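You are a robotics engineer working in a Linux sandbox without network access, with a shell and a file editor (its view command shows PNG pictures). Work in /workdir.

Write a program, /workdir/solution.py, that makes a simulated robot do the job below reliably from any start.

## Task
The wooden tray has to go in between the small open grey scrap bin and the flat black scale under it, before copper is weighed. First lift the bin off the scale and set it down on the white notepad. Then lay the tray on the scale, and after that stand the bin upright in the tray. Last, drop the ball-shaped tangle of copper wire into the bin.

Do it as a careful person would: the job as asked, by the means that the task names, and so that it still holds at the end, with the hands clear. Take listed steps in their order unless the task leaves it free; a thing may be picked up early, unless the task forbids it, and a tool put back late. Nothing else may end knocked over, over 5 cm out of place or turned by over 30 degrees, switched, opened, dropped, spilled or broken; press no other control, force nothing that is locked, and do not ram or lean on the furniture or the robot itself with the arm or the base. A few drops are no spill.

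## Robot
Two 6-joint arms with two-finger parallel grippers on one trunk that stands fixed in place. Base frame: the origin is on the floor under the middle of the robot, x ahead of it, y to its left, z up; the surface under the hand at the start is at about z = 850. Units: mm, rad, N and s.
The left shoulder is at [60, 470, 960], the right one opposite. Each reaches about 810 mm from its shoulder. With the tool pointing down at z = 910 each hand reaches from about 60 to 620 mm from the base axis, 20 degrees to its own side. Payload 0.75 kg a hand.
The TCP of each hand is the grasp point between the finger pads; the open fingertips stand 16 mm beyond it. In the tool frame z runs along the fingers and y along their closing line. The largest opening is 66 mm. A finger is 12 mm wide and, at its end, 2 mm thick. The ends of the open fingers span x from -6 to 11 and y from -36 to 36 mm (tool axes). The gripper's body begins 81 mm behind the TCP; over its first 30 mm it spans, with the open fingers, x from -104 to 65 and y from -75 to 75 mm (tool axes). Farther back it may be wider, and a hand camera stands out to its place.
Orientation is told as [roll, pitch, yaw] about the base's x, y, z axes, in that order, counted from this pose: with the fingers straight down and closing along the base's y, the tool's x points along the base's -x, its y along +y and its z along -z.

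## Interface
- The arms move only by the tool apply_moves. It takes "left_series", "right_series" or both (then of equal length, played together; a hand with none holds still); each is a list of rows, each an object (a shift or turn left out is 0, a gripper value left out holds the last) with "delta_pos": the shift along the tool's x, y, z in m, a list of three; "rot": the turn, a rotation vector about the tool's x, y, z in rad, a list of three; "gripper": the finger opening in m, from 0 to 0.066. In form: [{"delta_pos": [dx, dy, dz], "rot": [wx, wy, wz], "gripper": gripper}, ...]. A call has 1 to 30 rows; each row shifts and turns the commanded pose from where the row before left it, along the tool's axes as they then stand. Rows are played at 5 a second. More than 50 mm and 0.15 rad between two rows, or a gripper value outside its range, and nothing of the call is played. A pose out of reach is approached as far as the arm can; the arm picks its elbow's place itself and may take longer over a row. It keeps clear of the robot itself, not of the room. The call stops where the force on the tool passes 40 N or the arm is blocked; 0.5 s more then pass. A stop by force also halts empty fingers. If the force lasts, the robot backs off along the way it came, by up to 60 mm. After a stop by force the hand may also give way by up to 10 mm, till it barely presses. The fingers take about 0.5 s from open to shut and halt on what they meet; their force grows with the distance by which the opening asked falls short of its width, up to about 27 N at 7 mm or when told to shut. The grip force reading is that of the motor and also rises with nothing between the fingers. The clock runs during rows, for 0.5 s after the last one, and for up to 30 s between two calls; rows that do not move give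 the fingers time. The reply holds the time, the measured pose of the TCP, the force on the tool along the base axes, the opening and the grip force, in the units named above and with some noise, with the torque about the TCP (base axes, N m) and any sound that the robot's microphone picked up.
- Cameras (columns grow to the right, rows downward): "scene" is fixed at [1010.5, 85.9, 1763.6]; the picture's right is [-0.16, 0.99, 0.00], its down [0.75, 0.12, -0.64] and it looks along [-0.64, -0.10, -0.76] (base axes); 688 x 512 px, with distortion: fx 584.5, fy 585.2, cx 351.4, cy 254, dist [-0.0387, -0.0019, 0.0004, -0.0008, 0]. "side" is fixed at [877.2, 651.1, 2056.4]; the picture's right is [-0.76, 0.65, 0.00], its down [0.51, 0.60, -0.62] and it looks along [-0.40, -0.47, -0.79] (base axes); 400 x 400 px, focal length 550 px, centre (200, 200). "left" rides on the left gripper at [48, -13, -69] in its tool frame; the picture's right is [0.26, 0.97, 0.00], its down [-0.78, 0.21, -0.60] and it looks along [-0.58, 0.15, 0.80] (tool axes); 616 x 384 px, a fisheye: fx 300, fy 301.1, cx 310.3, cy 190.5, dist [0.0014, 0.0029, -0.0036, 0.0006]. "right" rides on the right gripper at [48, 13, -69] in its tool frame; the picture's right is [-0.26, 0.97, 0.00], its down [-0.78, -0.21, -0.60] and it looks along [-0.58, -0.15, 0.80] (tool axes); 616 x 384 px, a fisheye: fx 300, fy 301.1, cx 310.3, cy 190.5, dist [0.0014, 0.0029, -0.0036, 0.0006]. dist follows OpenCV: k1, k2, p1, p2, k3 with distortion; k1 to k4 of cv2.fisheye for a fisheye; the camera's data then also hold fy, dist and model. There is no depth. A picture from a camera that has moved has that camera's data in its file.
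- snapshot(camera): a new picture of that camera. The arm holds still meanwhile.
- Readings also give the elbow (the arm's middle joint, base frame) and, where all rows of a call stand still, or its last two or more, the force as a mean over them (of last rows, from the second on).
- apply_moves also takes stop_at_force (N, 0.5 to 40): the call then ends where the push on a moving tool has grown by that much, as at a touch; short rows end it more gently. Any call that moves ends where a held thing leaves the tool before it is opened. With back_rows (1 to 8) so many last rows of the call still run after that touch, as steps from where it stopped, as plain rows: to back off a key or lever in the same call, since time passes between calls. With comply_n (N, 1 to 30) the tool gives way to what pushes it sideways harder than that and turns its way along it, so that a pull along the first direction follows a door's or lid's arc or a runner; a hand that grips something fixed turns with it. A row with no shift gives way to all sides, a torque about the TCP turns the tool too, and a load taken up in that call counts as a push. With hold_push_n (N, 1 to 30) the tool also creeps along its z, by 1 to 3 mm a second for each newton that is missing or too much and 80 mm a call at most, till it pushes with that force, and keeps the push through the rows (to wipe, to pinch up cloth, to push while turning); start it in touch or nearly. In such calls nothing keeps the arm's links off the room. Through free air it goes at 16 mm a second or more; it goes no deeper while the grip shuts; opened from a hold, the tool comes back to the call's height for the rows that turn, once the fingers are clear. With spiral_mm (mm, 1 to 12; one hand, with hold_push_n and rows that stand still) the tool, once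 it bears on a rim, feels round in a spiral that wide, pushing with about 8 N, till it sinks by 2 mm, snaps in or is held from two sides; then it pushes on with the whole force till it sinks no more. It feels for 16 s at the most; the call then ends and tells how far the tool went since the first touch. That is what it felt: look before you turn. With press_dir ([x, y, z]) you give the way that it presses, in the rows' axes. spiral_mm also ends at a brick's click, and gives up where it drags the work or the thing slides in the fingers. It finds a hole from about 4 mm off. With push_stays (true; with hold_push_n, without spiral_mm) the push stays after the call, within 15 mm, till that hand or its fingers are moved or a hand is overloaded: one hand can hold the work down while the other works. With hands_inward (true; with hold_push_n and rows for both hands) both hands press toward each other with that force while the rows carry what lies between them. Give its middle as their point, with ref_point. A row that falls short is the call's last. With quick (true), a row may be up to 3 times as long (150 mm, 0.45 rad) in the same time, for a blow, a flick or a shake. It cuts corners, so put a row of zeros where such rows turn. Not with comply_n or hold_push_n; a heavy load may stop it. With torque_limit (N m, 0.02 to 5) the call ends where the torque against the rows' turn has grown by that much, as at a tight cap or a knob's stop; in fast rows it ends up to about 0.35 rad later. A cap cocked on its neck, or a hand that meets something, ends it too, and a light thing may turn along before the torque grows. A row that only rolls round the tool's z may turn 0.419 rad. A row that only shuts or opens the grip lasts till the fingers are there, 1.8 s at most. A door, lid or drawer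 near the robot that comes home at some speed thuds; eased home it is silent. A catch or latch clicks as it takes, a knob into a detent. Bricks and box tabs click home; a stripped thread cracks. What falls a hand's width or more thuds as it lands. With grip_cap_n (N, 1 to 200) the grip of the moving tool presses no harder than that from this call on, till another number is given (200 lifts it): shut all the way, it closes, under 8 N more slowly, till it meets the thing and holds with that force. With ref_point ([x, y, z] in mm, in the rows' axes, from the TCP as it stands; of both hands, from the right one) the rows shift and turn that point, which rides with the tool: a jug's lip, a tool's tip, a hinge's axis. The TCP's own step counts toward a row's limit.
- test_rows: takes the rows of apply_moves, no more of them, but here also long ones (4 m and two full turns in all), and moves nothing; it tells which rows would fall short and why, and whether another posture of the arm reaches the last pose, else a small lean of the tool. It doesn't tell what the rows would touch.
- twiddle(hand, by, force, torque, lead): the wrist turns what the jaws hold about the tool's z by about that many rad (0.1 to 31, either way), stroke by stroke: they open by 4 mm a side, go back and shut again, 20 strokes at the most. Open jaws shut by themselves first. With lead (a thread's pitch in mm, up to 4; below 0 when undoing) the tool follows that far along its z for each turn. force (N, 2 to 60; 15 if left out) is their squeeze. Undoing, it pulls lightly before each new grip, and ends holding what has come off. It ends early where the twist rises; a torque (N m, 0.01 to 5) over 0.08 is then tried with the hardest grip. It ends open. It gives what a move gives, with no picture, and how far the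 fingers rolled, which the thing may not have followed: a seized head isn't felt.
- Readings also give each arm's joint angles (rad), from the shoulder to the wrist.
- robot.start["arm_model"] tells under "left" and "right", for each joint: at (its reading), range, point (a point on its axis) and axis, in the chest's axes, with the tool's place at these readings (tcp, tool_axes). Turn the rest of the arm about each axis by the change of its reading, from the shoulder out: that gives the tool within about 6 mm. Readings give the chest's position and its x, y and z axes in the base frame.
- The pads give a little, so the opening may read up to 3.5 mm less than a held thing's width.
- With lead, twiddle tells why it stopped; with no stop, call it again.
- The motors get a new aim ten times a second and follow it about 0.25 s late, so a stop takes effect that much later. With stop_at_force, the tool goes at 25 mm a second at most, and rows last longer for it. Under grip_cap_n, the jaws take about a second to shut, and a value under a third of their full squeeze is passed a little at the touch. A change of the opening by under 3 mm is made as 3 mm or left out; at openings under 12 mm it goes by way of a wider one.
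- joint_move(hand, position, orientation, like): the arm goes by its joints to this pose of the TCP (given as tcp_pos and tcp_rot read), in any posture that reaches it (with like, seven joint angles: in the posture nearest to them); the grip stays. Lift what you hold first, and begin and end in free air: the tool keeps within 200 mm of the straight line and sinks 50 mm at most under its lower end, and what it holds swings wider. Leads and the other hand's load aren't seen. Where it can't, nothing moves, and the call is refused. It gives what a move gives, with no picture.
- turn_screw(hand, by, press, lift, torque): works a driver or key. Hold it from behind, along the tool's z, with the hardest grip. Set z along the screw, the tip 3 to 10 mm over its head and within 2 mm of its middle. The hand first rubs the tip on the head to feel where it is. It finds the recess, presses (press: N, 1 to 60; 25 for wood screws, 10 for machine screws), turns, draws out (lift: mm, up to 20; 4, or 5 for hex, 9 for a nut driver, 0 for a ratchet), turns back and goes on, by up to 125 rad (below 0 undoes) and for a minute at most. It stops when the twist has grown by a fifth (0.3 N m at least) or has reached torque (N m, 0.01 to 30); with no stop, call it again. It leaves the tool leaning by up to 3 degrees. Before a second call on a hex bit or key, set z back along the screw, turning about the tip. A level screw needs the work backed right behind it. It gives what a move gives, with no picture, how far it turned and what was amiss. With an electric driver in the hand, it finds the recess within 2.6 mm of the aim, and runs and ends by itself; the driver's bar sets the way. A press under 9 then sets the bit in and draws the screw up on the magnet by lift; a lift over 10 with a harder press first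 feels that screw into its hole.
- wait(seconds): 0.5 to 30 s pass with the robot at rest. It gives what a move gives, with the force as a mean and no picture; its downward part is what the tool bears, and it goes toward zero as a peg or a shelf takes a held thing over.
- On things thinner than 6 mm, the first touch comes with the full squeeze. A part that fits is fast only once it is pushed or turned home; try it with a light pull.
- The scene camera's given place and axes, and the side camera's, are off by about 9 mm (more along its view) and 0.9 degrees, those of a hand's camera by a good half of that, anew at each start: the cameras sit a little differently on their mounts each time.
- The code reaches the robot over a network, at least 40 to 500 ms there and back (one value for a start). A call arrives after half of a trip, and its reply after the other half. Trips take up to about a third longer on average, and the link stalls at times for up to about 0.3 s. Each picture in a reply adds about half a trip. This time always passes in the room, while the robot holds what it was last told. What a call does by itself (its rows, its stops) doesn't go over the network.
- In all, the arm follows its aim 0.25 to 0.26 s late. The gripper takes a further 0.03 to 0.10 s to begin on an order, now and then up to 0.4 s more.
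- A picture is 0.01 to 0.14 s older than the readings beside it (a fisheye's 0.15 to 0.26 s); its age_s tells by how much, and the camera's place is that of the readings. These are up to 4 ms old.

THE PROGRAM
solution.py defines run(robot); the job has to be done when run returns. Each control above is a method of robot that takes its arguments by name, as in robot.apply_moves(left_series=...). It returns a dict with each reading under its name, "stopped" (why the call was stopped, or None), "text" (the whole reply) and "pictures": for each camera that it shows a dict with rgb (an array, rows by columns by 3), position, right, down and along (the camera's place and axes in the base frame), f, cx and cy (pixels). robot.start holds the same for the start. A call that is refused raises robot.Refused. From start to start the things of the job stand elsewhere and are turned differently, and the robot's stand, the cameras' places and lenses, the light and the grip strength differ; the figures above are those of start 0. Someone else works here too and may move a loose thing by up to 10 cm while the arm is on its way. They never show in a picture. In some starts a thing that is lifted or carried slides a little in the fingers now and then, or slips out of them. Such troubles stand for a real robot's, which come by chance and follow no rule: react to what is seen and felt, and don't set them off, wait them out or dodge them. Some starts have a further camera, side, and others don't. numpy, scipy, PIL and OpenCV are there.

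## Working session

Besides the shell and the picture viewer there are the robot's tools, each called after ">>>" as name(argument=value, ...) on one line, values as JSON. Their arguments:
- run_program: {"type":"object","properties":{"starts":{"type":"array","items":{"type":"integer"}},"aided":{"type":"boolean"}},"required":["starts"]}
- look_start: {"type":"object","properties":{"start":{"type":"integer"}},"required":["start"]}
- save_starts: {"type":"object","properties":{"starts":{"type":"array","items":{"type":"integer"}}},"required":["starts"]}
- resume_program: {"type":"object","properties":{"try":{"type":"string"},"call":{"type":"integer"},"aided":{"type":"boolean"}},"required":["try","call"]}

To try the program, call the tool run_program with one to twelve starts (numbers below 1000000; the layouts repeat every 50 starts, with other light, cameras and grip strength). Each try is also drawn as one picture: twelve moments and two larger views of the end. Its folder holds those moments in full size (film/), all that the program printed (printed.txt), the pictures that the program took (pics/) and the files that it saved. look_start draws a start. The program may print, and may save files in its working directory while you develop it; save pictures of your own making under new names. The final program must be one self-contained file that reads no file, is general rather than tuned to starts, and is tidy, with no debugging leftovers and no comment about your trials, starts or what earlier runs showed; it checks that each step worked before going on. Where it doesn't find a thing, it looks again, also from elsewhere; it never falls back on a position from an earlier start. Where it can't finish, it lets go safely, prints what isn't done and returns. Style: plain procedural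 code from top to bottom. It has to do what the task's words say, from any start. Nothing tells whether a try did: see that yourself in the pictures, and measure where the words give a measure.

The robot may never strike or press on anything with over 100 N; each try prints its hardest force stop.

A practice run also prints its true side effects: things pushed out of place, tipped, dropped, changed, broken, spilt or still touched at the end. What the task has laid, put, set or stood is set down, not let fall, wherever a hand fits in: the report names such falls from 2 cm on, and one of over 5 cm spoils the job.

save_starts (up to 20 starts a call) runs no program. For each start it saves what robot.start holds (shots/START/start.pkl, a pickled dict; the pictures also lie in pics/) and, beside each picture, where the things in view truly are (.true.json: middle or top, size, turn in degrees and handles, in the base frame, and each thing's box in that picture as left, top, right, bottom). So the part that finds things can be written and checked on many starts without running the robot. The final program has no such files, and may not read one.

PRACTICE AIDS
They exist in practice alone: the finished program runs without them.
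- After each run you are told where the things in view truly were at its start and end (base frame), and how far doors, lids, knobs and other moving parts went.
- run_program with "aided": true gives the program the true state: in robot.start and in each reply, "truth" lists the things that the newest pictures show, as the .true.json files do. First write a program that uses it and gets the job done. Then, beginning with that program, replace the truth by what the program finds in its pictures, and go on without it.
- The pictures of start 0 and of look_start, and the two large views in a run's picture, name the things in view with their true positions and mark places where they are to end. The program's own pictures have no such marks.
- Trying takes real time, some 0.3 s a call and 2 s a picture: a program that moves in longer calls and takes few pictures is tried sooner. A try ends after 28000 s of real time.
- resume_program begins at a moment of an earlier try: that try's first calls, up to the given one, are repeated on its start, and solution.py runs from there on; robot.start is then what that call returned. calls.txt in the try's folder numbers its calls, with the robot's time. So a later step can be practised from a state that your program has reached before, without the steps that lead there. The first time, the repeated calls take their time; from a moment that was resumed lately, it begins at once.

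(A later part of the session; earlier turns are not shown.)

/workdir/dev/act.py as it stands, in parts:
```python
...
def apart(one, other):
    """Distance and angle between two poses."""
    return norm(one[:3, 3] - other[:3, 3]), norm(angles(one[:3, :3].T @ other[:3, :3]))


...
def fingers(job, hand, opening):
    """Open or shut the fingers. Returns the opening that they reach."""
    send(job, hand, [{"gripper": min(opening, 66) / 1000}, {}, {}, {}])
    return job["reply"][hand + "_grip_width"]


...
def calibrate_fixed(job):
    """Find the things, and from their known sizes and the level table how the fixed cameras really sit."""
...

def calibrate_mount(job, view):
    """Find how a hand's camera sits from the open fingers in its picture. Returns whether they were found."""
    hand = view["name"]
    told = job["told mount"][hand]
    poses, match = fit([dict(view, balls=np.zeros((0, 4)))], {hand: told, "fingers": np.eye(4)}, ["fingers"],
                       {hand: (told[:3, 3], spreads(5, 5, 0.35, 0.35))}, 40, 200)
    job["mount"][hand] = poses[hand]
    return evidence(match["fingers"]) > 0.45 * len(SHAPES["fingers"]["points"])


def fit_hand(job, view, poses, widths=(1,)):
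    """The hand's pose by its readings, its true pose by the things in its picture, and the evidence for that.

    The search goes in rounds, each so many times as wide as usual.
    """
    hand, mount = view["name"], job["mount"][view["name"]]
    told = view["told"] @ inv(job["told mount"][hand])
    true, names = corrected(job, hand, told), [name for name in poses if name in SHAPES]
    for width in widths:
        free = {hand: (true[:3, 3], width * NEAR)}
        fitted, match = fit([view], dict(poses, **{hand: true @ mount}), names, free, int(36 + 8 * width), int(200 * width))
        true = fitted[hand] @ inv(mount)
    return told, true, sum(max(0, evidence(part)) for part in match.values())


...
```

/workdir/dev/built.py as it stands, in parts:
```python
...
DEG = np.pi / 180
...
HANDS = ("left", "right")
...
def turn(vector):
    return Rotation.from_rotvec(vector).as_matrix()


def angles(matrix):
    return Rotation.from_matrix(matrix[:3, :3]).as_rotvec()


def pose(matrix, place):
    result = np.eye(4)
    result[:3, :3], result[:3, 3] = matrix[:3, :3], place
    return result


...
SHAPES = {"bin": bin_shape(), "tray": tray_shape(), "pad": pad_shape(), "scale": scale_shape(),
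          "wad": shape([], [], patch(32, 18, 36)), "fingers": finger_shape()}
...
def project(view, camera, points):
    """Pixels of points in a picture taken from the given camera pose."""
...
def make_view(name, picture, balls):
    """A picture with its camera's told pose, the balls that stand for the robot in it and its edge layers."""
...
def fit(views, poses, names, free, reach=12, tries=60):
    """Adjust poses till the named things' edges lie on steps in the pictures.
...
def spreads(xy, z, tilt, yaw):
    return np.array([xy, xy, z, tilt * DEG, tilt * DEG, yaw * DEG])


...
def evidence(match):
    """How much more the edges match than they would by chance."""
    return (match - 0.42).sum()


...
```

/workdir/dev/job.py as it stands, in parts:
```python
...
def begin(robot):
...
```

```bash
cd /workdir; ls runs/045_start262/pics | head -40; cat dev/see.py | sed -n 60,399p
```

```text
000_left.json
000_left.png
000_right.json
000_right.png
000_scene.json
000_scene.png
000_side.json
000_side.png
007_scene.json
007_scene.png
008_side.json
008_side.png
012_left.json
012_left.png
016_right.json
016_right.png
019_right.json
019_right.png
024_right.json
024_right.png
034_scene.json
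034_scene.png
035_side.json
035_side.png
039_left.json
039_left.png
042_right.json
042_right.png
046_right.json
046_right.png
051_right.json
051_right.png
059_scene.json
059_scene.png
060_side.json
060_side.png
064_left.json
064_left.png
067_right.json
067_right.png


# ---------------------------------------------------------------- shapes
# Each thing's frame lies in the middle of its underside, with x along its length.

def corners(half_x, half_y, z):
    return np.array([[half_x, half_y, z], [-half_x, half_y, z], [-half_x, -half_y, z], [half_x, -half_y, z]], float)


def sides(ring, trim=4):
    return [(ring[i], ring[(i + 1) % 4], trim) for i in range(4)]


def walls(upper, lower):
    return [(upper[i], upper[(i + 1) % 4], lower[(i + 1) % 4], lower[i]) for i in range(4)]


def patch(half_x, half_y, z):
    return [[x, y, z] for x in np.linspace(-half_x, half_x, 5) for y in np.linspace(-half_y, half_y, 4)]


def shape(edges, faces=(), spots=(), step=12):
    """Points along the edges with their directions, the faces as triangles, and spots of plain colour."""
    points, ways = [], []
    for start, end, trim in edges:
        length = norm(np.subtract(end, start))
        way = np.subtract(end, start) / length
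        count = max(1, round((length - 2 * trim) / step))
        for along in trim + (np.arange(count) + 0.5) * (length - 2 * trim) / count:
            points.append(start + along * way)
            ways.append(way)
    quads = np.array(faces, float).reshape(-1, 4, 3)
    return {"points": np.array(points), "ways": np.array(ways), "spots": np.array(spots, float),
            "faces": np.concatenate([quads[:, [0, 1, 2]], quads[:, [0, 2, 3]]])}


def bin_shape():
    """An open box whose labelled end wall is cut down to a lip."""
    rim, foot = corners(117.1, 72, 125), corners(113.8, 71.2, 1.6)
    lip = np.array([[114, -62.9, 70], [114, 62.9, 70]])
    posts = np.array([[117.1, -62.9, 125], [117.1, 62.9, 125]])
    label = np.array([[118.2, -52.8, 36.4], [118.2, 52.8, 36.4], [118.2, 52.8, 61], [118.2, -52.8, 61]])
    edges = sides(rim, 8)[:3] + sides(foot, 8) + sides(label, 2) + [(rim[i], foot[i], 6) for i in range(4)]
    edges += [(lip[0], lip[1], 4), (lip[0], posts[0], 4), (lip[1], posts[1], 4)]
    faces = walls(rim, foot)[:3] + [foot, (foot[3], foot[0], lip[1], lip[0]),
                                    (foot[3], lip[0], posts[0], rim[3]), (foot[0], lip[1], posts[1], rim[0])]
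    return shape(edges, faces, patch(90, 62, 5) + patch(90, 62, 110))


def tray_shape():
    rim, foot = corners(130, 100, 30), corners(130, 100, 0)
    inner, floor = corners(119.8, 89.8, 30), corners(119.8, 89.8, 8.4)
    return shape(sides(rim) + sides(foot) + sides(inner) + sides(floor),
                 walls(rim, foot) + walls(rim, inner) + walls(inner, floor) + [floor], patch(120, 90, 20))


def pad_shape():
    top, binding = corners(105.4, 74.7, 6.8), ([83.9, -74.7, 6.8], [83.9, 74.7, 6.8], 4)
    return shape(sides(top) + [binding], [top], np.add(patch(85, 66, 6.8), [-11, 0, 0]))


def scale_shape():
    top = corners(109.3, 84, 12)
    return shape(sides(top, 20), [top], patch(100, 78, 12))


def finger_shape():
    edges = []
    for side in (1, -1):
        outer, tip, front, back, root = np.array([[15.9, 49.3, -20], [8.5, 33.9, 15.9], [8.5, 32.8, 15.9],
                                                  [-1.3, 32.7, 15.9], [-23, 38.7, -45]]) * [1, side, 1]
        edges += [(outer, tip, 2), (front, back, 2), (back, root, 4)]
    return shape(edges, step=3)


SHAPES = {"bin": bin_shape(), "tray": tray_shape(), "pad": pad_shape(), "scale": scale_shape(),
          "wad": shape([], [], patch(32, 18, 36)), "fingers": finger_shape()}
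# Half length, half width and height.
SIZES = {"bin": (119, 75, 125), "tray": (130, 100, 30), "pad": (106, 75, 8), "scale": (110, 85, 18), "wad": (49, 31, 72)}
WAD = np.array([49.6, 30.3, 36.7])  # half sizes of the rounded lump
WAD_ROUNDNESS = 1.56  # 2 would be an ellipsoid, 1 a box
# The lump's pose in the wad's level frame: upright, on its side and on its end.
LIES = [level(36.2 * UP, 0), pose(turn([np.pi / 2, 0, 0]), 30.3 * UP), pose(turn([0, np.pi / 2, 0]), 48.5 * UP)]
# Mean and spread of brightness, red over green and green over blue (logarithms, less the table's).
COLOURS = {"bin": ((-0.18, -0.06, -0.09), (0.25, 0.03, 0.035)), "tray": ((-0.25, 0.16, 0.2), (0.35, 0.045, 0.06)),
           "pad": ((0.52, -0.06, -0.08), (0.16, 0.07, 0.08)), "scale": ((-1.0, -0.04, -0.08), (0.35, 0.05, 0.06)),
           "wad": ((-0.6, 0.57, 0.39), (0.5, 0.2, 0.17))}


def box(name, margin=0):
    half_x, half_y, height = np.add(SIZES[name], margin)
    return np.vstack([corners(half_x, half_y, 0), corners(half_x, half_y, height)])


def wad_extreme(normals):
    """The points of the wad's skin (about its middle) that have these outward normals."""
    scaled = normals * WAD
    return WAD * np.sign(scaled) * (np.abs(scaled) / norm(scaled, WAD_ROUNDNESS, axis=-1, keepdims=True)) ** (WAD_ROUNDNESS - 1)


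def wad_outline(eye, lie):
    """Points and directions of the wad's outline as seen from the eye, in the wad's frame."""
    eye = placed(inv(lie), eye)
    toward = eye / norm(eye)
    first = np.cross(toward, [0.36, 0.48, 0.8])
    first /= norm(first)
    around = np.linspace(0, 2 * np.pi, 48, endpoint=False)[:, None]
    outward = np.cos(around) * first + np.sin(around) * np.cross(toward, first)
    normals = outward
    for _ in range(4):
        sine = np.minimum((wad_extreme(normals) * normals).sum(1, keepdims=True) / norm(eye), 0.95)
        normals = outward * np.sqrt(1 - sine ** 2) + toward * sine
    return placed(lie, wad_extreme(normals)), np.cross(toward, outward) @ lie[:3, :3].T


# ---------------------------------------------------------------- pictures

def project(view, camera, points):
    """Pixels of points in a picture taken from the given camera pose."""
    x, y, z = np.moveaxis((points - camera[:3, 3]) @ camera[:3, :3], -1, 0)
    k = view.get("dist", np.zeros(5))
    if view.get("model") == "fisheye":
        radius = np.hypot(x, y) + 1e-9
        angle = np.arctan2(radius, z)
        gain = angle * np.polyval([k[3], k[2], k[1], k[0], 1], angle ** 2) / radius
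        u, v = x * gain, y * gain
    else:
        x, y = x / z, y / z
        square = x * x + y * y
        gain = 1 + square * (k[0] + square * (k[1] + square * k[4])) + 2 * k[2] * y + 2 * k[3] * x
        u, v = x * gain + k[3] * square, y * gain + k[2] * square
    return np.stack([view["f"] * u + view["cx"], view.get("fy", view["f"]) * v + view["cy"]], -1)


def sample(image, pixels):
    flat = pixels.reshape(len(pixels), -1, 2).astype(np.float32)
    values = cv2.remap(image, flat, None, cv2.INTER_LINEAR, borderMode=cv2.BORDER_REPLICATE)
    return values.reshape(pixels.shape[:-1] + image.shape[2:])


def inside(view, pixels, margin=4):
    return ((pixels > margin) & (pixels < np.array(view["rgb"].shape[1::-1]) - 1 - margin)).all(-1)


def make_view(name, picture, balls):
    """A picture with its camera's told pose, the balls that stand for the robot in it and its edge layers."""
    axes = Rotation.from_matrix(np.column_stack([picture["right"], picture["down"], picture["along"]]))
    log = np.log(picture["rgb"].astype(np.float32) + 20)
    redness = log[..., 0] - log[..., 1]
    copper = cv2.morphologyEx(np.clip(redness, 0.15, 0.45), cv2.MORPH_CLOSE, np.ones((5, 5)))
    return dict(picture, name=name, told=pose(axes.as_matrix(), picture["position"]), balls=balls,
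                log=log, copper=np.dstack([copper] * 3))


def hidden(eye, points, faces, balls):
    """Which points have a triangle or a ball (x, y, z, radius) between them and the eye."""
    rays = points - eye
    length = norm(rays, axis=1, keepdims=True)
    rays = rays / length
    one, two, back = faces[:, 1] - faces[:, 0], faces[:, 2] - faces[:, 0], eye - faces[:, 0]
    normals = np.cross(one, two)
    slant = -rays @ normals.T + 1e-9
    depth = (back * normals).sum(1) / slant
    u, v = -rays @ np.cross(back, two).T / slant, -rays @ np.cross(one, back).T / slant
    behind_face = (u >= 0) & (v >= 0) & (u + v <= 1) & (depth > 0) & (depth < length - 2)
    depth = rays @ (balls[:, :3] - eye).T
    behind_ball = (norm(balls[:, :3] - eye, axis=1) ** 2 - depth ** 2 < balls[:, 3] ** 2) & (depth > 0) & (depth < length)
    return behind_face.any(1) | behind_ball.any(1)


def outline(view, poses, name):
    """The points of a thing's edges that the view shows, and the edges' directions there."""
    camera, frame = poses[view["name"]], poses[name]
    points, ways = SHAPES[name]["points"], SHAPES[name]["ways"]
    balls = view["balls"]
    if name == "wad":
        points, ways = wad_outline(placed(inv(frame), camera[:3, 3]), poses["lie"])
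    elif "wad" in poses:
        balls = np.vstack([balls, np.append((poses["wad"] @ poses["lie"])[:3, 3], 42)])
    points, ways = placed(frame, points), ways @ frame[:3, :3].T
    faces = np.concatenate([placed(poses[other], SHAPES[other]["faces"]) for other in poses if other in SHAPES])
    shown = inside(view, project(view, camera, points)) & ((points - camera[:3, 3]) @ camera[:3, 2] > 5)
    shown &= ~hidden(camera[:3, 3], points, faces, balls)
    return points[shown], ways[shown]


def measure(view, camera, layer, points, ways, reach):
    """Look across each edge for steps in the picture.

    Returns how a shift of each point moves it across its edge, and the offsets and strengths of the
    best steps. The unit is a pixel, or more where a pixel is finer than the shapes are known.
    """
    pixels = project(view, camera, points)
    slopes = np.stack([project(view, camera, points + axis) - pixels for axis in np.eye(3)], 1)
    along = np.einsum("ni,nij->nj", ways, slopes)
    size = norm(along, axis=1, keepdims=True)
    along = along / size
    across = along[:, ::-1] * [-1, 1]
    slopes = np.einsum("nij,nj->ni", slopes, across)
    unit = np.hypot(1, 0.5 * norm(slopes, axis=1, keepdims=True))
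    offsets = np.arange(-reach - 1, reach + 1.1, 0.5)
    comb = (pixels[:, None, None] + offsets[:, None, None] * (across * unit)[:, None, None]
            + np.linspace(-1, 1, 5)[:, None] * (along * np.clip(5 * size, 1, 5))[:, None, None])
    rise = norm(gaussian_filter1d(sample(view[layer], comb).mean(2), 1.0, axis=1, order=1), axis=2)
    before, here, after = rise[:, :-2], rise[:, 1:-1], rise[:, 2:]
    places = offsets[1:-1] + 0.25 * (before - after) / np.minimum(before - 2 * here + after, -1e-6)
    strength = np.where((here > before) & (here >= after), here ** 2 / (here ** 2 + 0.025 ** 2), 0)
    best = np.argsort(-here * (strength > 0), axis=1)[:, :3 + reach // 4]
    return slopes / unit, np.take_along_axis(places, best, 1), np.take_along_axis(strength, best, 1)


def fit(views, poses, names, free, reach=12, tries=60):
    """Adjust poses till the named things' edges lie on steps in the pictures.

    free gives a pivot and the six spreads (shift, turn) for each thing or camera that may move.
    Returns the new poses and, for each named thing, how well each of its visible points matches (0 to 1).
    """
    poses, first = dict(poses), dict(poses)
    spread = np.concatenate([np.maximum(spreads, 1e-6) for _, spreads in free.values()])
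    state, chance = np.zeros(len(spread)), np.random.default_rng(0)
    searches = [(reach, tries, np.geomspace(reach / 3, end, 8)) for end in (2, 1)]
    for reach, tries, widths in searches + [(6, 1, (2, 1.5, 1)), (4, 1, (1, 1, 0.8))]:
        rows, places, strengths, owners = [], [], [], []
        for view in views:
            for name in names:
                points, ways = outline(view, poses, name)
                if len(points) < 4:
                    continue
                slopes, place, strength = measure(view, poses[view["name"]], "copper" if name == "wad" else "log",
                                                  points, ways, reach)
                rows.append(np.hstack([np.hstack([slopes, np.cross(points - pivot, slopes)])
                                       * ((key == name) - (key == view["name"])) for key, (pivot, _) in free.items()]))
                places.append(place)
                strengths.append(strength)
                owners += [name] * len(points)
        if not rows:
            return first, dict.fromkeys(names, np.zeros(0))
        rows, strengths = np.vstack(rows) * spread, np.vstack(strengths)
        places = np.vstack(places) + (rows @ state)[:, None]
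        products = (rows[:, :, None] * rows[:, None, :]).reshape(len(rows), -1)
        guesses = state + chance.normal(size=(tries, len(state))) * np.linspace(0, 1.3, tries)[:, None]
        for width in widths:
            pull = strengths * np.exp(-0.5 * ((places - (guesses @ rows.T)[..., None]) / width) ** 2)
            match, target = pull.max(2), places[np.arange(len(rows)), pull.argmax(2)]
            normal = (match @ products).reshape(tries, len(state), -1) + np.eye(len(state)) * width ** 2
            guesses = np.linalg.solve(normal, ((match * target) @ rows)[..., None])[..., 0]
        best = np.argmax(match.sum(1) - 1.5 * (guesses ** 2).sum(1))
        state = guesses[best]
        for (key, (pivot, _)), twist in zip(free.items(), (state * spread).reshape(-1, 6)):
            poses[key] = twisted(first[key], twist, pivot)
    owners = np.array(owners)
    return poses, {name: match[best][owners == name] for name in names}


def spreads(xy, z, tilt, yaw):
    return np.array([xy, xy, z, tilt * DEG, tilt * DEG, yaw * DEG])


def tones(view, camera):
    """Brightness, red over green and green over blue of each pixel, with the table as the grey card."""
    values = np.log(cv2.GaussianBlur(view["rgb"].astype(np.float32), (0, 0), 1) + 20)
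    values = values @ np.float32([[1 / 3, 1, 0], [1 / 3, -1, 1], [1 / 3, 0, -1]])
    pixels = project(view, camera, np.mgrid[330:720:10, -550:500:10, TABLE:TABLE + 1].reshape(3, -1).T)
    return values - np.median(sample(values, pixels[inside(view, pixels)]), axis=0)


def likeness(view, camera, name):
    """How much each pixel has the thing's colour, from 0 to 1."""
    mean, spread = np.float32(COLOURS[name])
    return np.exp(-0.5 * (((tones(view, camera) - mean) / spread) ** 2).sum(2))


def clutter_map(view, poses):
    """How many pixels each pixel lies from anything coloured that is no thing of the job."""
    camera = poses[view["name"]]
    coloured = np.uint8(norm(tones(view, camera)[..., 1:], axis=2) > 0.13)
    for name in {"tray", "pad", "wad"} & set(poses):
        frame = poses[name] @ poses["lie"] @ inv(LIES[0]) if name == "wad" else poses[name]
        rim = cv2.convexHull(np.int32(project(view, camera, placed(frame, box(name, 6)))))
        cv2.fillConvexPoly(coloured, rim, 0)
    coloured = cv2.morphologyEx(coloured, cv2.MORPH_OPEN, np.ones((5, 5)))
    return cv2.distanceTransform(1 - coloured, cv2.DIST_L2, 3) - cv2.distanceTransform(coloured, cv2.DIST_L2, 3)


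def candidates(view, poses, name, height, near, radius):
    """The likeliest upright poses of a thing at this height, by its colour and the run of its edges."""
    camera = poses[view["name"]]
    colour = likeness(view, camera, name)
    smooth = cv2.GaussianBlur(view["copper" if name == "wad" else "log"], (0, 0), 1.2)
    dy, dx = np.gradient(smooth, axis=(0, 1))
    runs = np.dstack([(dx * dx - dy * dy).sum(2), 2 * (dx * dy).sum(2)]) / ((dx * dx + dy * dy).sum(2) + 0.002)[..., None]
    runs = 2 * cv2.GaussianBlur(runs, (0, 0), 2)
    grid = np.mgrid[-radius:radius:8, -radius:radius:8, height:height + 1].reshape(3, -1).T + [near[0], near[1], 0]
    grid = grid[(grid[:, 0] > 220) & (grid[:, 0] < 850)]
    spots = project(view, camera, grid[:, None] + SHAPES[name]["spots"] * [0.5, 0.5, 1])
    share = (sample(colour, spots) * inside(view, spots)).mean(1)
    grid = grid[np.argsort(-share)[:min(1200, 1 + (share > 0.12).sum())]]
    bare, found = dict(view, balls=np.zeros((0, 4))), []
    for yaw in np.arange(0, 360 if name in ("bin", "pad") else 180, 7.5) * DEG:
        frame = level(grid[0], yaw)
        points, ways = (part[::2] for part in outline(bare, {view["name"]: camera, "lie": poses["lie"], name: frame}, name))
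        if not len(points):
            continue
        dx, dy = (project(view, camera, points + ways) - project(view, camera, points)).T
        wanted = np.stack([dy * dy - dx * dx, -2 * dx * dy], 1) / (dx * dx + dy * dy)[:, None]
        moves = (grid - grid[0])[:, None]
        score = (sample(runs, project(view, camera, points + moves)) * wanted).sum(2).mean(1)
        score += sample(colour, project(view, camera, placed(frame, SHAPES[name]["spots"]) + moves)).mean(1)
        found.append((score.max(), level(grid[score.argmax()], yaw)))
    return [frame for _, frame in sorted(found, key=lambda entry: -entry[0])[:4]]


def evidence(match):
    """How much more the edges match than they would by chance."""
    return (match - 0.42).sum()


def clear_match(match):
    return evidence(match) > 0.1 * len(match) + 3


def find(views, poses, name, height, slack=0):
    """Search for a thing that stands at this height, give or take slack: near its last place first, then all over the table.

    Returns its pose, or None, and the evidence for it.
    """
    best, most, options, areas = None, 5, [], [((480, 0), 640)]
    if name in poses:
        options = [poses[name], level([*poses[name][:2, 3], height], yaw_of(poses[name]))]
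        areas.insert(0, (poses[name][:2, 3], 200))
    for area in areas:
        enough = False
        for frame in options + [frame for view in views for frame in candidates(view, poses, name, height, *area)]:
            free = {name: (frame[:3, 3], spreads(8, slack, slack / 3, 4))}
            fitted, match = fit(views, dict(poses, **{name: frame}), [name], free, 12 + slack // 2, 20 + 10 * slack)
            if evidence(match[name]) > most:
                best, most, enough = fitted[name], evidence(match[name]) + 1, match[name].mean() > 0.65
        if enough:
            break
    return best, most
```

>>> save_starts(starts=[262])

```text
shots/262: start.pkl, pics/000_scene.true.json, pics/000_right.true.json, pics/000_left.true.json, pics/000_side.true.json
```

```bash
cd /workdir/dev; cat > t37.py <<'E'
import sys,pickle,json,numpy as np,cv2
from act import *
np.set_printoptions(precision=1,suppress=True,linewidth=200)
def load(folder,n):
    d=json.load(open(f'{folder}/{n}.json')); d['rgb']=cv2.imread(f'{folder}/{n}.png')[...,::-1].copy(); return d
import job as J
class R: pass
r=R(); r.start=pickle.load(open('/workdir/shots/262/start.pkl','rb'))
job=J.begin(r)
ims=[]
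for n in ('012_left','016_right','019_right','024_right'):
    hand=n[4:]; p=load('/workdir/runs/045_start262/pics',n); p.setdefault('f',p.get('fx'))
    v=make_view(hand,p,np.zeros((0,4))); told=job['told mount'][hand]
    poses,match=fit([v],{hand:told,'fingers':np.eye(4)},['fingers'],{hand:(told[:3,3],spreads(5,5,.35,.35))},40,200)
    m=match['fingers']; print(n,len(m),len(SHAPES['fingers']['points']),evidence(m)/len(SHAPES['fingers']['points']),(poses[hand]-told)[:3,3],angles(inv(told)@poses[hand])/DEG); print((m*9.9).astype(int))
    im=p['rgb'].copy()
    for T,c in((told,(255,0,0)),(poses[hand],(0,255,0))):
        for q in project(v,T,SHAPES['fingers']['points']): cv2.circle(im,(int(q[0]),int(q[1])),1,c,-1)
    ims.append(im)
cv2.imwrite('a.jpg',np.vstack([np.hstack(ims[:2]),np.hstack(ims[2:])])[...,::-1])
E
python3 t37.py
```

```text
012_left 66 66 0.558699407749308 [-1.7 -3.6  2. ] [ 0.  -0.  -0.2]
[9 9 9 9 9 9 9 9 9 9 9 9 9 9 9 9 9 9 9 9 9 9 9 9 9 9 9 9 9 9 9 9 9 9 9 9 9 9 9 9 9 9 9 9 9 9 9 3 9 9 9 9 9 9 9 9 9 9 9 9 9 9 9 9 9 9]
016_right 66 66 0.14359533887299344 [-2.9  3.2  1.1] [-0.   0.1  0.1]
[5 3 0 0 0 1 6 4 0 0 0 0 0 0 1 1 3 7 0 0 1 1 3 4 0 2 3 5 1 1 0 0 0 9 9 9 9 9 9 9 9 9 9 9 9 0 0 9 9 9 9 9 9 9 9 9 9 9 9 9 9 9 9 9 9 9]
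019_right 66 66 0.18452347738145194 [-3.8  2.   3.5] [0.  0.2 0. ]
[5 8 7 2 1 1 2 5 6 0 0 0 0 0 2 4 4 7 0 0 1 2 2 4 0 3 3 5 3 1 0 2 0 9 9 9 9 9 9 9 9 9 9 9 9 0 0 9 9 9 9 9 9 9 9 9 9 9 9 9 9 9 9 7 8 9]
024_right 66 66 0.14707935393283203 [-3.   3.1  1.4] [-0.1  0.1  0.1]
[7 2 0 0 0 2 1 0 0 0 0 0 0 0 0 0 0 0 0 2 6 2 4 7 0 0 1 0 0 6 4 4 3 9 9 9 9 9 9 9 9 9 9 9 9 1 0 9 9 9 9 9 9 9 9 9 9 9 9 9 9 9 9 9 9 9]
```

View /workdir/dev/a.jpg

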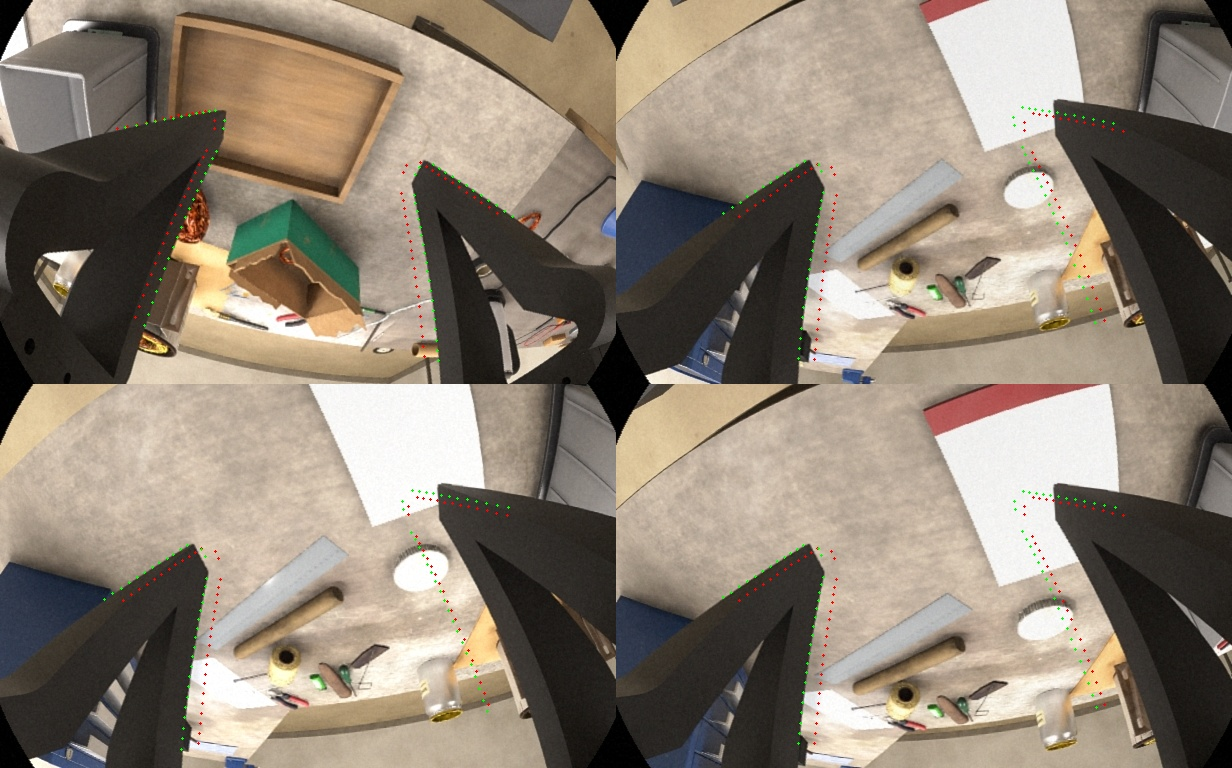

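```bash
cd /workdir/dev; cat >> t37.py <<'E'
p=load('/workdir/runs/045_start262/pics','016_right'); v=make_view('right',p,np.zeros((0,4))); told=job['told mount']['right']
for sp,reach,tries in ((5,40,1000),(8,40,200),(8,60,200),(10,60,400)):
    poses,match=fit([v],{'right':told,'fingers':np.eye(4)},['fingers'],{'right':(told[:3,3],spreads(sp,sp,.35,.35))},reach,tries)
    m=match['fingers']; print(sp,reach,tries,evidence(m)/66,(poses['right']-told)[:3,3],(inv(told)@poses['right'])[:3,3],angles(inv(told)@poses[hand])/DEG)
E
python3 t37.py | tail -4; ls ../shots | wc -l; python3 -c "
import pickle,numpy as np
d=pickle.load(open('mounts2.pkl','rb')); print(type(d), len(d)); print(list(d.items())[:2] if isinstance(d,dict) else d[:2])"
```

```text
5 40 1000 0.14831918903115554 [-2.9  3.4  0.9] [4.  1.  1.8] [-0.   0.   0.2]
8 40 200 0.5235829236283176 [-9.5 -3.9 16.9] [-1.4 -1.9 19.7] [-0.1 -0.1  0.2]
8 60 200 0.5235673684317441 [-9.5 -3.9 16.9] [-1.4 -1.9 19.7] [-0.1 -0.1  0.2]
10 60 400 0.5236969781829017 [-9.5 -3.9 16.9] [-1.4 -1.9 19.7] [-0.1 -0.1  0.2]
41
<class 'dict'> 80
[((0, 'left'), array([[ 2.57237059e-01, -7.72473965e-01, -5.80614389e-01,
         5.38558971e+01],
       [ 9.66347932e-01,  2.06173965e-01,  1.53830979e-01,
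        -9.61677478e+00],
       [ 8.77144137e-04, -6.00646543e-01,  7.99514203e-01,
        -7.36787827e+01],
       [ 0.00000000e+00,  0.00000000e+00,  0.00000000e+00,
         1.00000000e+00]])), ((0, 'right'), array([[-2.54075575e-01, -7.76930854e-01, -5.76041709e-01,
         5.14157795e+01],
       [ 9.67171510e-01, -2.01022832e-01, -1.55464118e-01,
         7.91157042e+00],
       [ 4.98733449e-03, -5.96630764e-01,  8.02500379e-01,
        -6.64827083e+01],
       [ 0.00000000e+00,  0.00000000e+00,  0.00000000e+00,
         1.00000000e+00]]))]
```

```bash
cd /workdir/dev; cat > t38.py <<'E'
import sys,pickle,glob,numpy as np
from multiprocessing import Pool
from act import *
import job as J
np.set_printoptions(precision=1,suppress=True,linewidth=200)
class R:
    def __init__(s,st): s.start=st
    def wait(s,seconds): return s.start
    def snapshot(s,camera): return s.start
def one(f):
    cv2.setNumThreads(1)
    r=R(pickle.load(open(f,'rb'))); job=J.begin(r); out=[]
    for hand in HANDS:
        v=make_view(hand,r.start['pictures'][hand],np.zeros((0,4))); told=job['told mount'][hand]
        poses,match=fit([v],{hand:told,'fingers':np.eye(4)},['fingers'],{hand:(told[:3,3],spreads(8,8,.35,.35))},50,300)
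        d=inv(told)@poses[hand]; out.append([*d[:3,3],*angles(d)/DEG,evidence(match['fingers'])/66*10])
    calibrate_fixed(job); fx={}
    for c in job['fixed']:
        d=inv(make_view(c,r.start['pictures'][c],None)['told'])@job['poses'][c]; fx[c]=[*d[:3,3],*angles(d)/DEG]
    return out,fx
if __name__=='__main__':
    F=sorted(glob.glob('/workdir/shots/*/start.pkl'))
    with Pool() as p: res=p.map(one,F)
    H=np.array([x for o,_ in res for x in o]); print('hand',len(H),H.mean(0),H.std(0),H.min(0),H.max(0),sep='\n')
    for c in('scene','side'):
        H=np.array([x[c] for _,x in res if c in x]); print(c,len(H),H.mean(0),H.std(0),H.min(0),H.max(0),sep='\n')
E
nproc; time OMP_NUM_THREADS=1 python3 t38.py
```

```text
2
hand
82
[ 0.1  0.1 -0.  -0.1  0.   0.   5.6]
[3.  3.  6.3 0.1 0.1 0.3 0.1]
[ -7.6  -7.2 -13.3  -0.4  -0.4  -0.8   5.1]
[ 5.6  7.7 19.6  0.3  0.3  0.8  5.7]
scene
41
[-0.6  0.3  2.1 -0.2  0.1 -0.1]
[2.5 5.7 8.5 0.7 0.4 0.5]
[ -5.7  -9.9 -14.7  -1.5  -0.8  -1.1]
[ 4.5 11.7 18.8  1.2  1.   1.2]
side
41
[-1.6 -3.5  1.  -0.2  0.1 -0.1]
[7.  6.9 9.7 0.3 0.4 0.5]
[-16.6 -18.3 -22.5  -0.9  -0.7  -1.1]
[16.5 10.9 25.1  0.5  0.8  1. ]
real	2m34.096s
user	3m46.106s
sys	0m8.424s
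```

```bash
cd /workdir/dev; python3 - <<'E'
s=open('act.py').read()
old=s[s.index('def calibrate_mount'):s.index('def fit_hand')]
new='''def calibrate_mount(job, view):
    """Find how a hand's camera sits from the open fingers in its picture. Returns whether they were found."""
    hand = view["name"]
    told, bare = job["told mount"][hand], dict(view, balls=np.zeros((0, 4)))
    poses = {hand: np.eye(4), "fingers": inv(told)}
    for reach in (60, 40):
        poses, match = fit([bare], poses, ["fingers"], {hand: (poses[hand][:3, 3], spreads(5, 11, 0.35, 0.35))}, reach, 500)
        job["mount"][hand] = told @ poses[hand]
        if evidence(match["fingers"]) > 0.45 * len(SHAPES["fingers"]["points"]):
            return True
    return False


'''
open('act.py','w').write(s.replace(old,new))
E
cat > t39.py <<'E'
import sys,pickle,glob,numpy as np
from multiprocessing import Pool
import act, act_v5
from act import *
import job as J
from t38 import R
np.set_printoptions(precision=1,suppress=True,linewidth=200)
def one(f):
    cv2.setNumThreads(1)
    r=R(pickle.load(open(f,'rb'))); job=J.begin(r); out=[]; rng=np.random.default_rng(int(f.split('/')[-2]))
    for hand in HANDS:
        v=make_view(hand,r.start['pictures'][hand],np.zeros((0,4)))
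        assert act.calibrate_mount(job,v),f; true=job['mount'][hand]
        for k in range(4):
            z=rng.normal(size=3); z*=rng.uniform(2.5,4.5)/norm(z); d=z*[3,3,6]; w=rng.normal(size=3)*.3*DEG
            job['told mount'][hand]=true@inv(pose(turn(w),d)); row=[*d,norm(z)]
            for M in(act,act_v5):
                ok=M.calibrate_mount(job,v); row+=[ok,apart(job['mount'][hand],true)[0]]
            out.append(row)
    return out
if __name__=='__main__':
    F=sorted(glob.glob('/workdir/shots/*/start.pkl'))
    with Pool() as p: A=np.array(sum(p.map(one,F),[]))
    print(len(A),'new ok',A[:,4].mean(),'old ok',A[:,6].mean(),'worst accepted',A[A[:,4]>0,5].max(),A[A[:,6]>0,7].max(),np.median(A[:,5]))
    print(A[A[:,4]==0]); print('old failures'); print(A[A[:,6]==0][:25])
E
time OMP_NUM_THREADS=1 python3 t39.py
```

```text
328 new ok 0.9969512195121951 old ok 0.7682926829268293 worst accepted 20.482319683122288 20.549424405126985 0.4191241021747872
[[ -0.2   5.6 -21.8   4.1   0.   19.7   0.   19.6]]
old failures
[[ -4.    1.9 -17.6   3.3   1.    0.3   0.   19.1]
 [  9.2   2.5 -16.9   4.3   1.    0.5   0.   19. ]
 [ -2.2  10.3  16.1   4.4   1.    0.4   0.   13.8]
 [  1.1   1.1  22.3   3.7   1.    0.8   0.   19.9]
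 [  2.8  -2.2 -14.    2.6   1.    0.3   0.    5.9]
 [  8.8   3.2 -16.1   4.1   1.    0.4   0.   19.3]
 [ -0.3   3.6 -18.    3.2   1.    0.2   0.   19.3]
 [ -3.9   4.8  17.1   3.5   1.    0.2   0.   13.2]
 [ -3.2   5.8  22.2   4.3   1.    0.6   0.   16.2]
 [ -5.4  10.6  10.6   4.4   1.    0.2   0.   18.5]
 [ -3.3   2.6 -14.3   2.8   1.    0.6   0.   19.6]
 [  6.1  -4.2   9.7   2.9   1.    0.3   0.    5.2]
 [ -7.8  -3.3  20.4   4.4   1.    0.2   0.   24.1]
 [  4.9  -5.6  17.5   3.8   1.    0.3   0.   23.3]
 [  9.5  -0.3  16.    4.1   1.    0.4   0.   19.4]
 [  4.6  -2.7  18.9   3.6   1.    0.3   0.   16.7]
 [  2.8  12.    9.2   4.4   1.    0.2   0.   17.8]
 [  4.4  -9.4  13.2   4.1   1.    0.5   0.   10. ]
 [  2.5   0.7  18.9   3.3   1.    0.4   0.   17.2]
 [ -4.8  -1.5  20.7   3.8   1.    0.6   0.   19.9]
 [  8.6  -7.4 -10.    4.1   1.    0.7   0.   11.7]
 [  1.6   4.6  16.1   3.1   1.    0.4   0.   19.3]
 [  7.8   3.6  15.4   3.8   1.    0.2   0.   19. ]
 [  8.   -2.5 -16.4   3.9   1.    0.7   0.   19.3]
 [  7.4  -1.6  17.6   3.9   1.    0.5   0.   26.6]]
real	0m59.003s
user	1m26.983s
sys	0m7.828s
```

```bash
cd /workdir/dev; cat > t40.py <<'E'
import sys,pickle,glob,numpy as np
import act, act_v5
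from act import *
import job as J
from t38 import R
np.set_printoptions(precision=1,suppress=True,linewidth=200)
ims=[]
for f in sorted(glob.glob('/workdir/shots/*/start.pkl')):
    r=R(pickle.load(open(f,'rb'))); job=J.begin(r)
    for hand in HANDS:
        v=make_view(hand,r.start['pictures'][hand],np.zeros((0,4))); told=job['told mount'][hand]; T=[]
        for M in(act,act_v5): ok=M.calibrate_mount(job,v); T.append((ok,job['mount'][hand]))
        if apart(T[0][1],T[1][1])[0]>1.2:
            im=v['rgb'].copy()
            for (ok,m),c in zip(T,((0,255,0),(255,0,0))):
                _,match=fit([v],{hand:m,'fingers':np.eye(4)},['fingers'],{hand:(m[:3,3],spreads(.1,.1,.01,.01))},6,1)
                print(f,hand,ok,(inv(told)@m)[:3,3],evidence(match['fingers'])/66)
                for q in project(v,m,SHAPES['fingers']['points']): cv2.circle(im,(int(q[0]),int(q[1])),1,c,-1)
            ims.append(im)
cv2.imwrite('a.jpg',np.hstack(ims[:2])[...,::-1])
E
python3 t40.py; sed -i 's/    print(A\[A\[:,4\]==0\]).*/    print(A[(A[:,4]==0)|(A[:,5]>1.5)])/' t39.py; OMP_NUM_THREADS=1 python3 t39.py
```

```text
/workdir/shots/262/start.pkl right True [-1.5 -1.8 19.6] 0.5240253023163218
/workdir/shots/262/start.pkl right False [-4.6  1.4 12.5] 0.3846582068909376
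328 new ok 0.9969512195121951 old ok 0.7682926829268293 worst accepted 20.482319683122288 20.549424405126985 0.4191241021747872
[[ -1.1   0.5  19.4   3.3   1.    7.7   1.    7.8]
 [ -5.4  -6.   12.4   3.4   1.    7.9   1.    7.9]
 [-12.2   5.5  -2.5   4.5   1.    7.6   1.    0.5]
 [  4.2   8.5 -14.6   4.    1.   20.4   1.   20.3]
 [ -2.4   2.4 -21.7   3.8   1.   20.2   1.   20.2]
 [ -3.7   2.9 -25.    4.5   1.   20.5   1.   20.5]
 [  2.    8.5 -13.6   3.7   1.   20.2   1.   20.2]
 [  6.4  -3.2 -18.6   3.9   1.    6.7   1.    6.8]
 [  5.5   7.8 -18.6   4.4   1.    8.4   1.    8.5]
 [  6.8   0.7  19.6   4.    1.    7.5   0.   22.6]
 [ -1.6  11.5 -11.1   4.3   1.   20.2   1.   20.2]
 [ -0.2   5.6 -21.8   4.1   0.   19.7   0.   19.6]]
```

```bash
cd /workdir/dev; cat > t41.py <<'E'
import sys,pickle,glob,numpy as np
from multiprocessing import Pool
import act
from act import *
import job as J
from t38 import R
np.set_printoptions(precision=1,suppress=True,linewidth=200)
def ev(v,hand,m):
    _,match=fit([v],{hand:m,'fingers':np.eye(4)},['fingers'],{hand:(m[:3,3],spreads(.1,.1,.01,.01))},6,1); return evidence(match['fingers'])/66
def one(f):
    cv2.setNumThreads(1)
    r=R(pickle.load(open(f,'rb'))); job=J.begin(r); out=[]; rng=np.random.default_rng(int(f.split('/')[-2]))
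    for hand in HANDS:
        v=make_view(hand,r.start['pictures'][hand],np.zeros((0,4)))
        assert act.calibrate_mount(job,v),f; true=job['mount'][hand]
        for k in range(4):
            z=rng.normal(size=3); z*=rng.uniform(2.5,4.5)/norm(z); d=z*[3,3,6]; w=rng.normal(size=3)*.3*DEG
            job['told mount'][hand]=true@inv(pose(turn(w),d))
            ok=act.calibrate_mount(job,v); m=job['mount'][hand]
            if apart(m,true)[0]>1.5 or not ok:
                print(f[15:-10],hand,ok,d,(inv(true)@m)[:3,3],'%.2f %.2f'%(ev(v,hand,true),ev(v,hand,m)))
                im=v['rgb'].copy()
                for T,c in((true,(0,255,0)),(m,(255,0,0))):
                    for q in project(v,T,SHAPES['fingers']['points']): cv2.circle(im,(int(q[0]),int(q[1])),1,c,-1)
                out.append((apart(m,true)[0],im))
    return out
if __name__=='__main__':
    F=sorted(glob.glob('/workdir/shots/*/start.pkl'))
    with Pool() as p: A=sorted(sum(p.map(one,F),[]),key=lambda a:a[0])
    if A: cv2.imwrite('a.jpg',np.hstack([A[len(A)//4][1],A[-1][1]])[...,::-1])
E
OMP_NUM_THREADS=1 python3 t41.py
```

```text
10 right True [-1.1  0.5 19.4] [ 2.7  1.9 -7. ] 0.51 0.56
10 right True [-5.4 -6.  12.4] [ 2.9  2.1 -7.1] 0.51 0.56
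10 right True [-12.2   5.5  -2.5] [ 2.5  1.8 -7. ] 0.51 0.56
31 left True [  2.    8.5 -13.6] [-1.7 -6.3 19.1] 0.56 0.46
6 right True [ -1.6  11.5 -11.1] [ 1.3 -7.  19. ] 0.57 0.46
7 left False [ -0.2   5.6 -21.8] [-2.  -6.2 18.6] 0.53 0.45
14 left True [  4.2   8.5 -14.6] [-1.3 -6.5 19.2] 0.57 0.50
14 left True [ -2.4   2.4 -21.7] [-1.5 -6.2 19.2] 0.57 0.49
15 right True [ -3.7   2.9 -25. ] [ 1.3 -6.6 19.4] 0.55 0.47
37 left True [  6.4  -3.2 -18.6] [ 3.1 -1.6  5.7] 0.55 0.49
37 right True [  5.5   7.8 -18.6] [-3.6 -1.9  7.4] 0.53 0.48
38 left True [ 6.8  0.7 19.6] [ 2.5 -1.9  6.8] 0.55 0.47
```

View /workdir/dev/a.jpg

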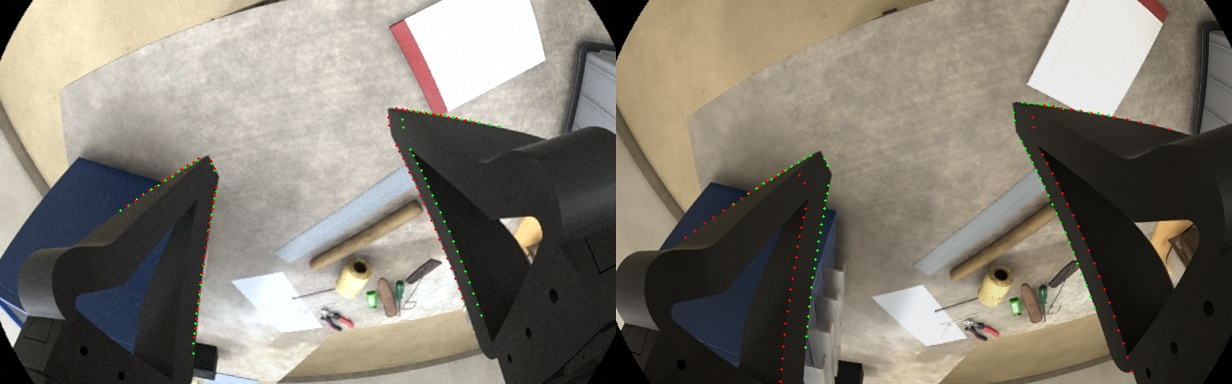

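```bash
cd /workdir/dev; python3 - <<'E'
s=open('act.py').read()
old='''    told, bare = job["told mount"][hand], dict(view, balls=np.zeros((0, 4)))
    poses = {hand: np.eye(4), "fingers": inv(told)}
    for reach in (60, 40):
        poses, match = fit([bare], poses,'''
new='''    silhouette = dict(view, balls=np.zeros((0, 4)), log=np.maximum(view["log"], np.median(view["log"]) - FLOOR))
    told = job["told mount"][hand]
    poses = {hand: np.eye(4), "fingers": inv(told)}
    for reach in (60, 40):
        poses, match = fit([silhouette], poses,'''
assert old in s
s=s.replace(old,new).replace('def calibrate_mount','FLOOR = 0.6\ndef calibrate_mount')
open('act.py','w').write(s)
E
cat > t42.py <<'E'
import sys,pickle,glob,numpy as np
from multiprocessing import Pool
import act
from act import *
import job as J
from t38 import R
np.set_printoptions(precision=2,suppress=True,linewidth=200)
def one(f):
    cv2.setNumThreads(1)
    r=R(pickle.load(open(f,'rb'))); job=J.begin(r); out=[]
    for hand in HANDS:
        v=make_view(hand,r.start['pictures'][hand],np.zeros((0,4))); told=job['told mount'][hand]; row=[]
        for fl in (9,0.9,0.75,0.6,0.45):
            s=dict(v,log=np.maximum(v['log'],np.median(v['log'])-fl))
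            poses,match=fit([s],{hand:np.eye(4),'fingers':inv(told)},['fingers'],{hand:(np.zeros(3),spreads(5,11,.35,.35))},60,500)
            row.append([*poses[hand][:3,3],evidence(match['fingers'])/66])
        out.append(row)
    return out
if __name__=='__main__':
    F=sorted(glob.glob('/workdir/shots/*/start.pkl'))
    with Pool() as p: A=np.array(sum(p.map(one,F),[]))
    print('evidence pct',np.percentile(A[...,3],[0,5,25,50],axis=0),sep='\n'); d=A[...,:3]-np.median(A[...,:3],axis=1,keepdims=True)
    print('max dev',norm(d,axis=2).max(0),'bias',np.median(d,axis=0),sep='\n')
E
OMP_NUM_THREADS=1 python3 t42.py
```

```text
evidence pct
[[0.5  0.5  0.42 0.35 0.28]
 [0.52 0.51 0.45 0.37 0.32]
 [0.55 0.53 0.52 0.5  0.47]
 [0.56 0.55 0.54 0.53 0.52]]
max dev
[8.04 0.58 0.19 0.49 0.77]
bias
[[ 0.01 -0.02  0.03]
 [ 0.01 -0.02  0.03]
 [ 0.    0.    0.  ]
 [-0.02  0.07 -0.12]
 [-0.02  0.17 -0.33]]
```

```bash
cd /workdir/dev; python3 - <<'E'
s=open('act.py').read()
s=s.replace('FLOOR = 0.6\n','').replace('- FLOOR))','- 0.9))')
s=s.replace('''"""Find how a hand's camera sits from the open fingers in its picture. Returns whether they were found."""''','''"""Find how a hand's camera sits from the dark outline of the open fingers. Returns whether they were found."""''')
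open('act.py','w').write(s)
E
OMP_NUM_THREADS=1 python3 t41.py; ls ../runs/*/pics/0[01]?_left.png | wc -l
```

```text
278
```

```bash
cd /workdir/dev; cat > t43.py <<'E'
import sys,pickle,glob,json,numpy as np
from multiprocessing import Pool
import act, act_v5
from act import *
import job as J
from t38 import R
np.set_printoptions(precision=1,suppress=True,linewidth=200)
job=J.begin(R(pickle.load(open('/workdir/shots/262/start.pkl','rb'))))
def load(f):
    d=json.load(open(f[:-3]+'json')); d['rgb']=cv2.imread(f)[...,::-1].copy(); d.setdefault('f',d.get('fx')); return d
def one(f):
    cv2.setNumThreads(1); out=[]
    for hand in HANDS:
        v=make_view(hand,load(f+f'/000_{hand}.png'),np.zeros((0,4))); told=job['told mount'][hand]
        ok=act.calibrate_mount(job,v); m=job['mount'][hand]; ok0=act_v5.calibrate_mount(job,v); m0=job['mount'][hand]
        s=dict(v,log=np.maximum(v['log'],np.median(v['log'])-.9))
        e=evidence(fit([s],{hand:m,'fingers':np.eye(4)},['fingers'],{hand:(m[:3,3],spreads(.1,.1,.01,.01))},6,1)[1]['fingers'])/66
        if not ok or apart(m,m0)[0]>1.5 or e<.49: print(f,hand,ok,ok0,(inv(told)@m)[:3,3],(inv(told)@m0)[:3,3],round(e,2))
        out.append(e)
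    return out
if __name__=='__main__':
    F={f.split('start')[1]:f for f in sorted(glob.glob('/workdir/runs/0[2-9]*/pics')) if glob.glob(f+'/000_left.png') and '043' not in f}
    with Pool() as p: A=np.array(p.map(one,list(F.values())))
    print(A.shape,np.percentile(A,[0,2,10,50])*100)
E
OMP_NUM_THREADS=1 python3 t43.py
```

```text
/workdir/runs/024_start10/pics right True True [ 3.9  3.  -7.9] [ 0.8  1.4 -0.9] 0.54
/workdir/runs/044_start215/pics right True True [ 2.7 -1.5  5.3] [ 2.8 -1.6  5.6] 0.49
/workdir/runs/044_start223/pics right True True [-0.6 -3.3  8.3] [-0.5 -3.4  8.5] 0.48
/workdir/runs/039_start104/pics left True False [-3.5 -0.2  9.8] [-1.   2.8  2.1] 0.56
/workdir/runs/041_start160/pics right True True [ 1.1 -6.6  2.5] [ 1.  -6.6  2.5] 0.48
/workdir/runs/042_start187/pics left True False [ 2.7 -1.4 14.8] [-2.5  1.3 -2.8] 0.51
/workdir/runs/045_start262/pics right True False [-1.4 -1.8 19.6] [-4.6  1.4 12.5] 0.51
(96, 2) [48.2 50.3 51.9 55.2]
```

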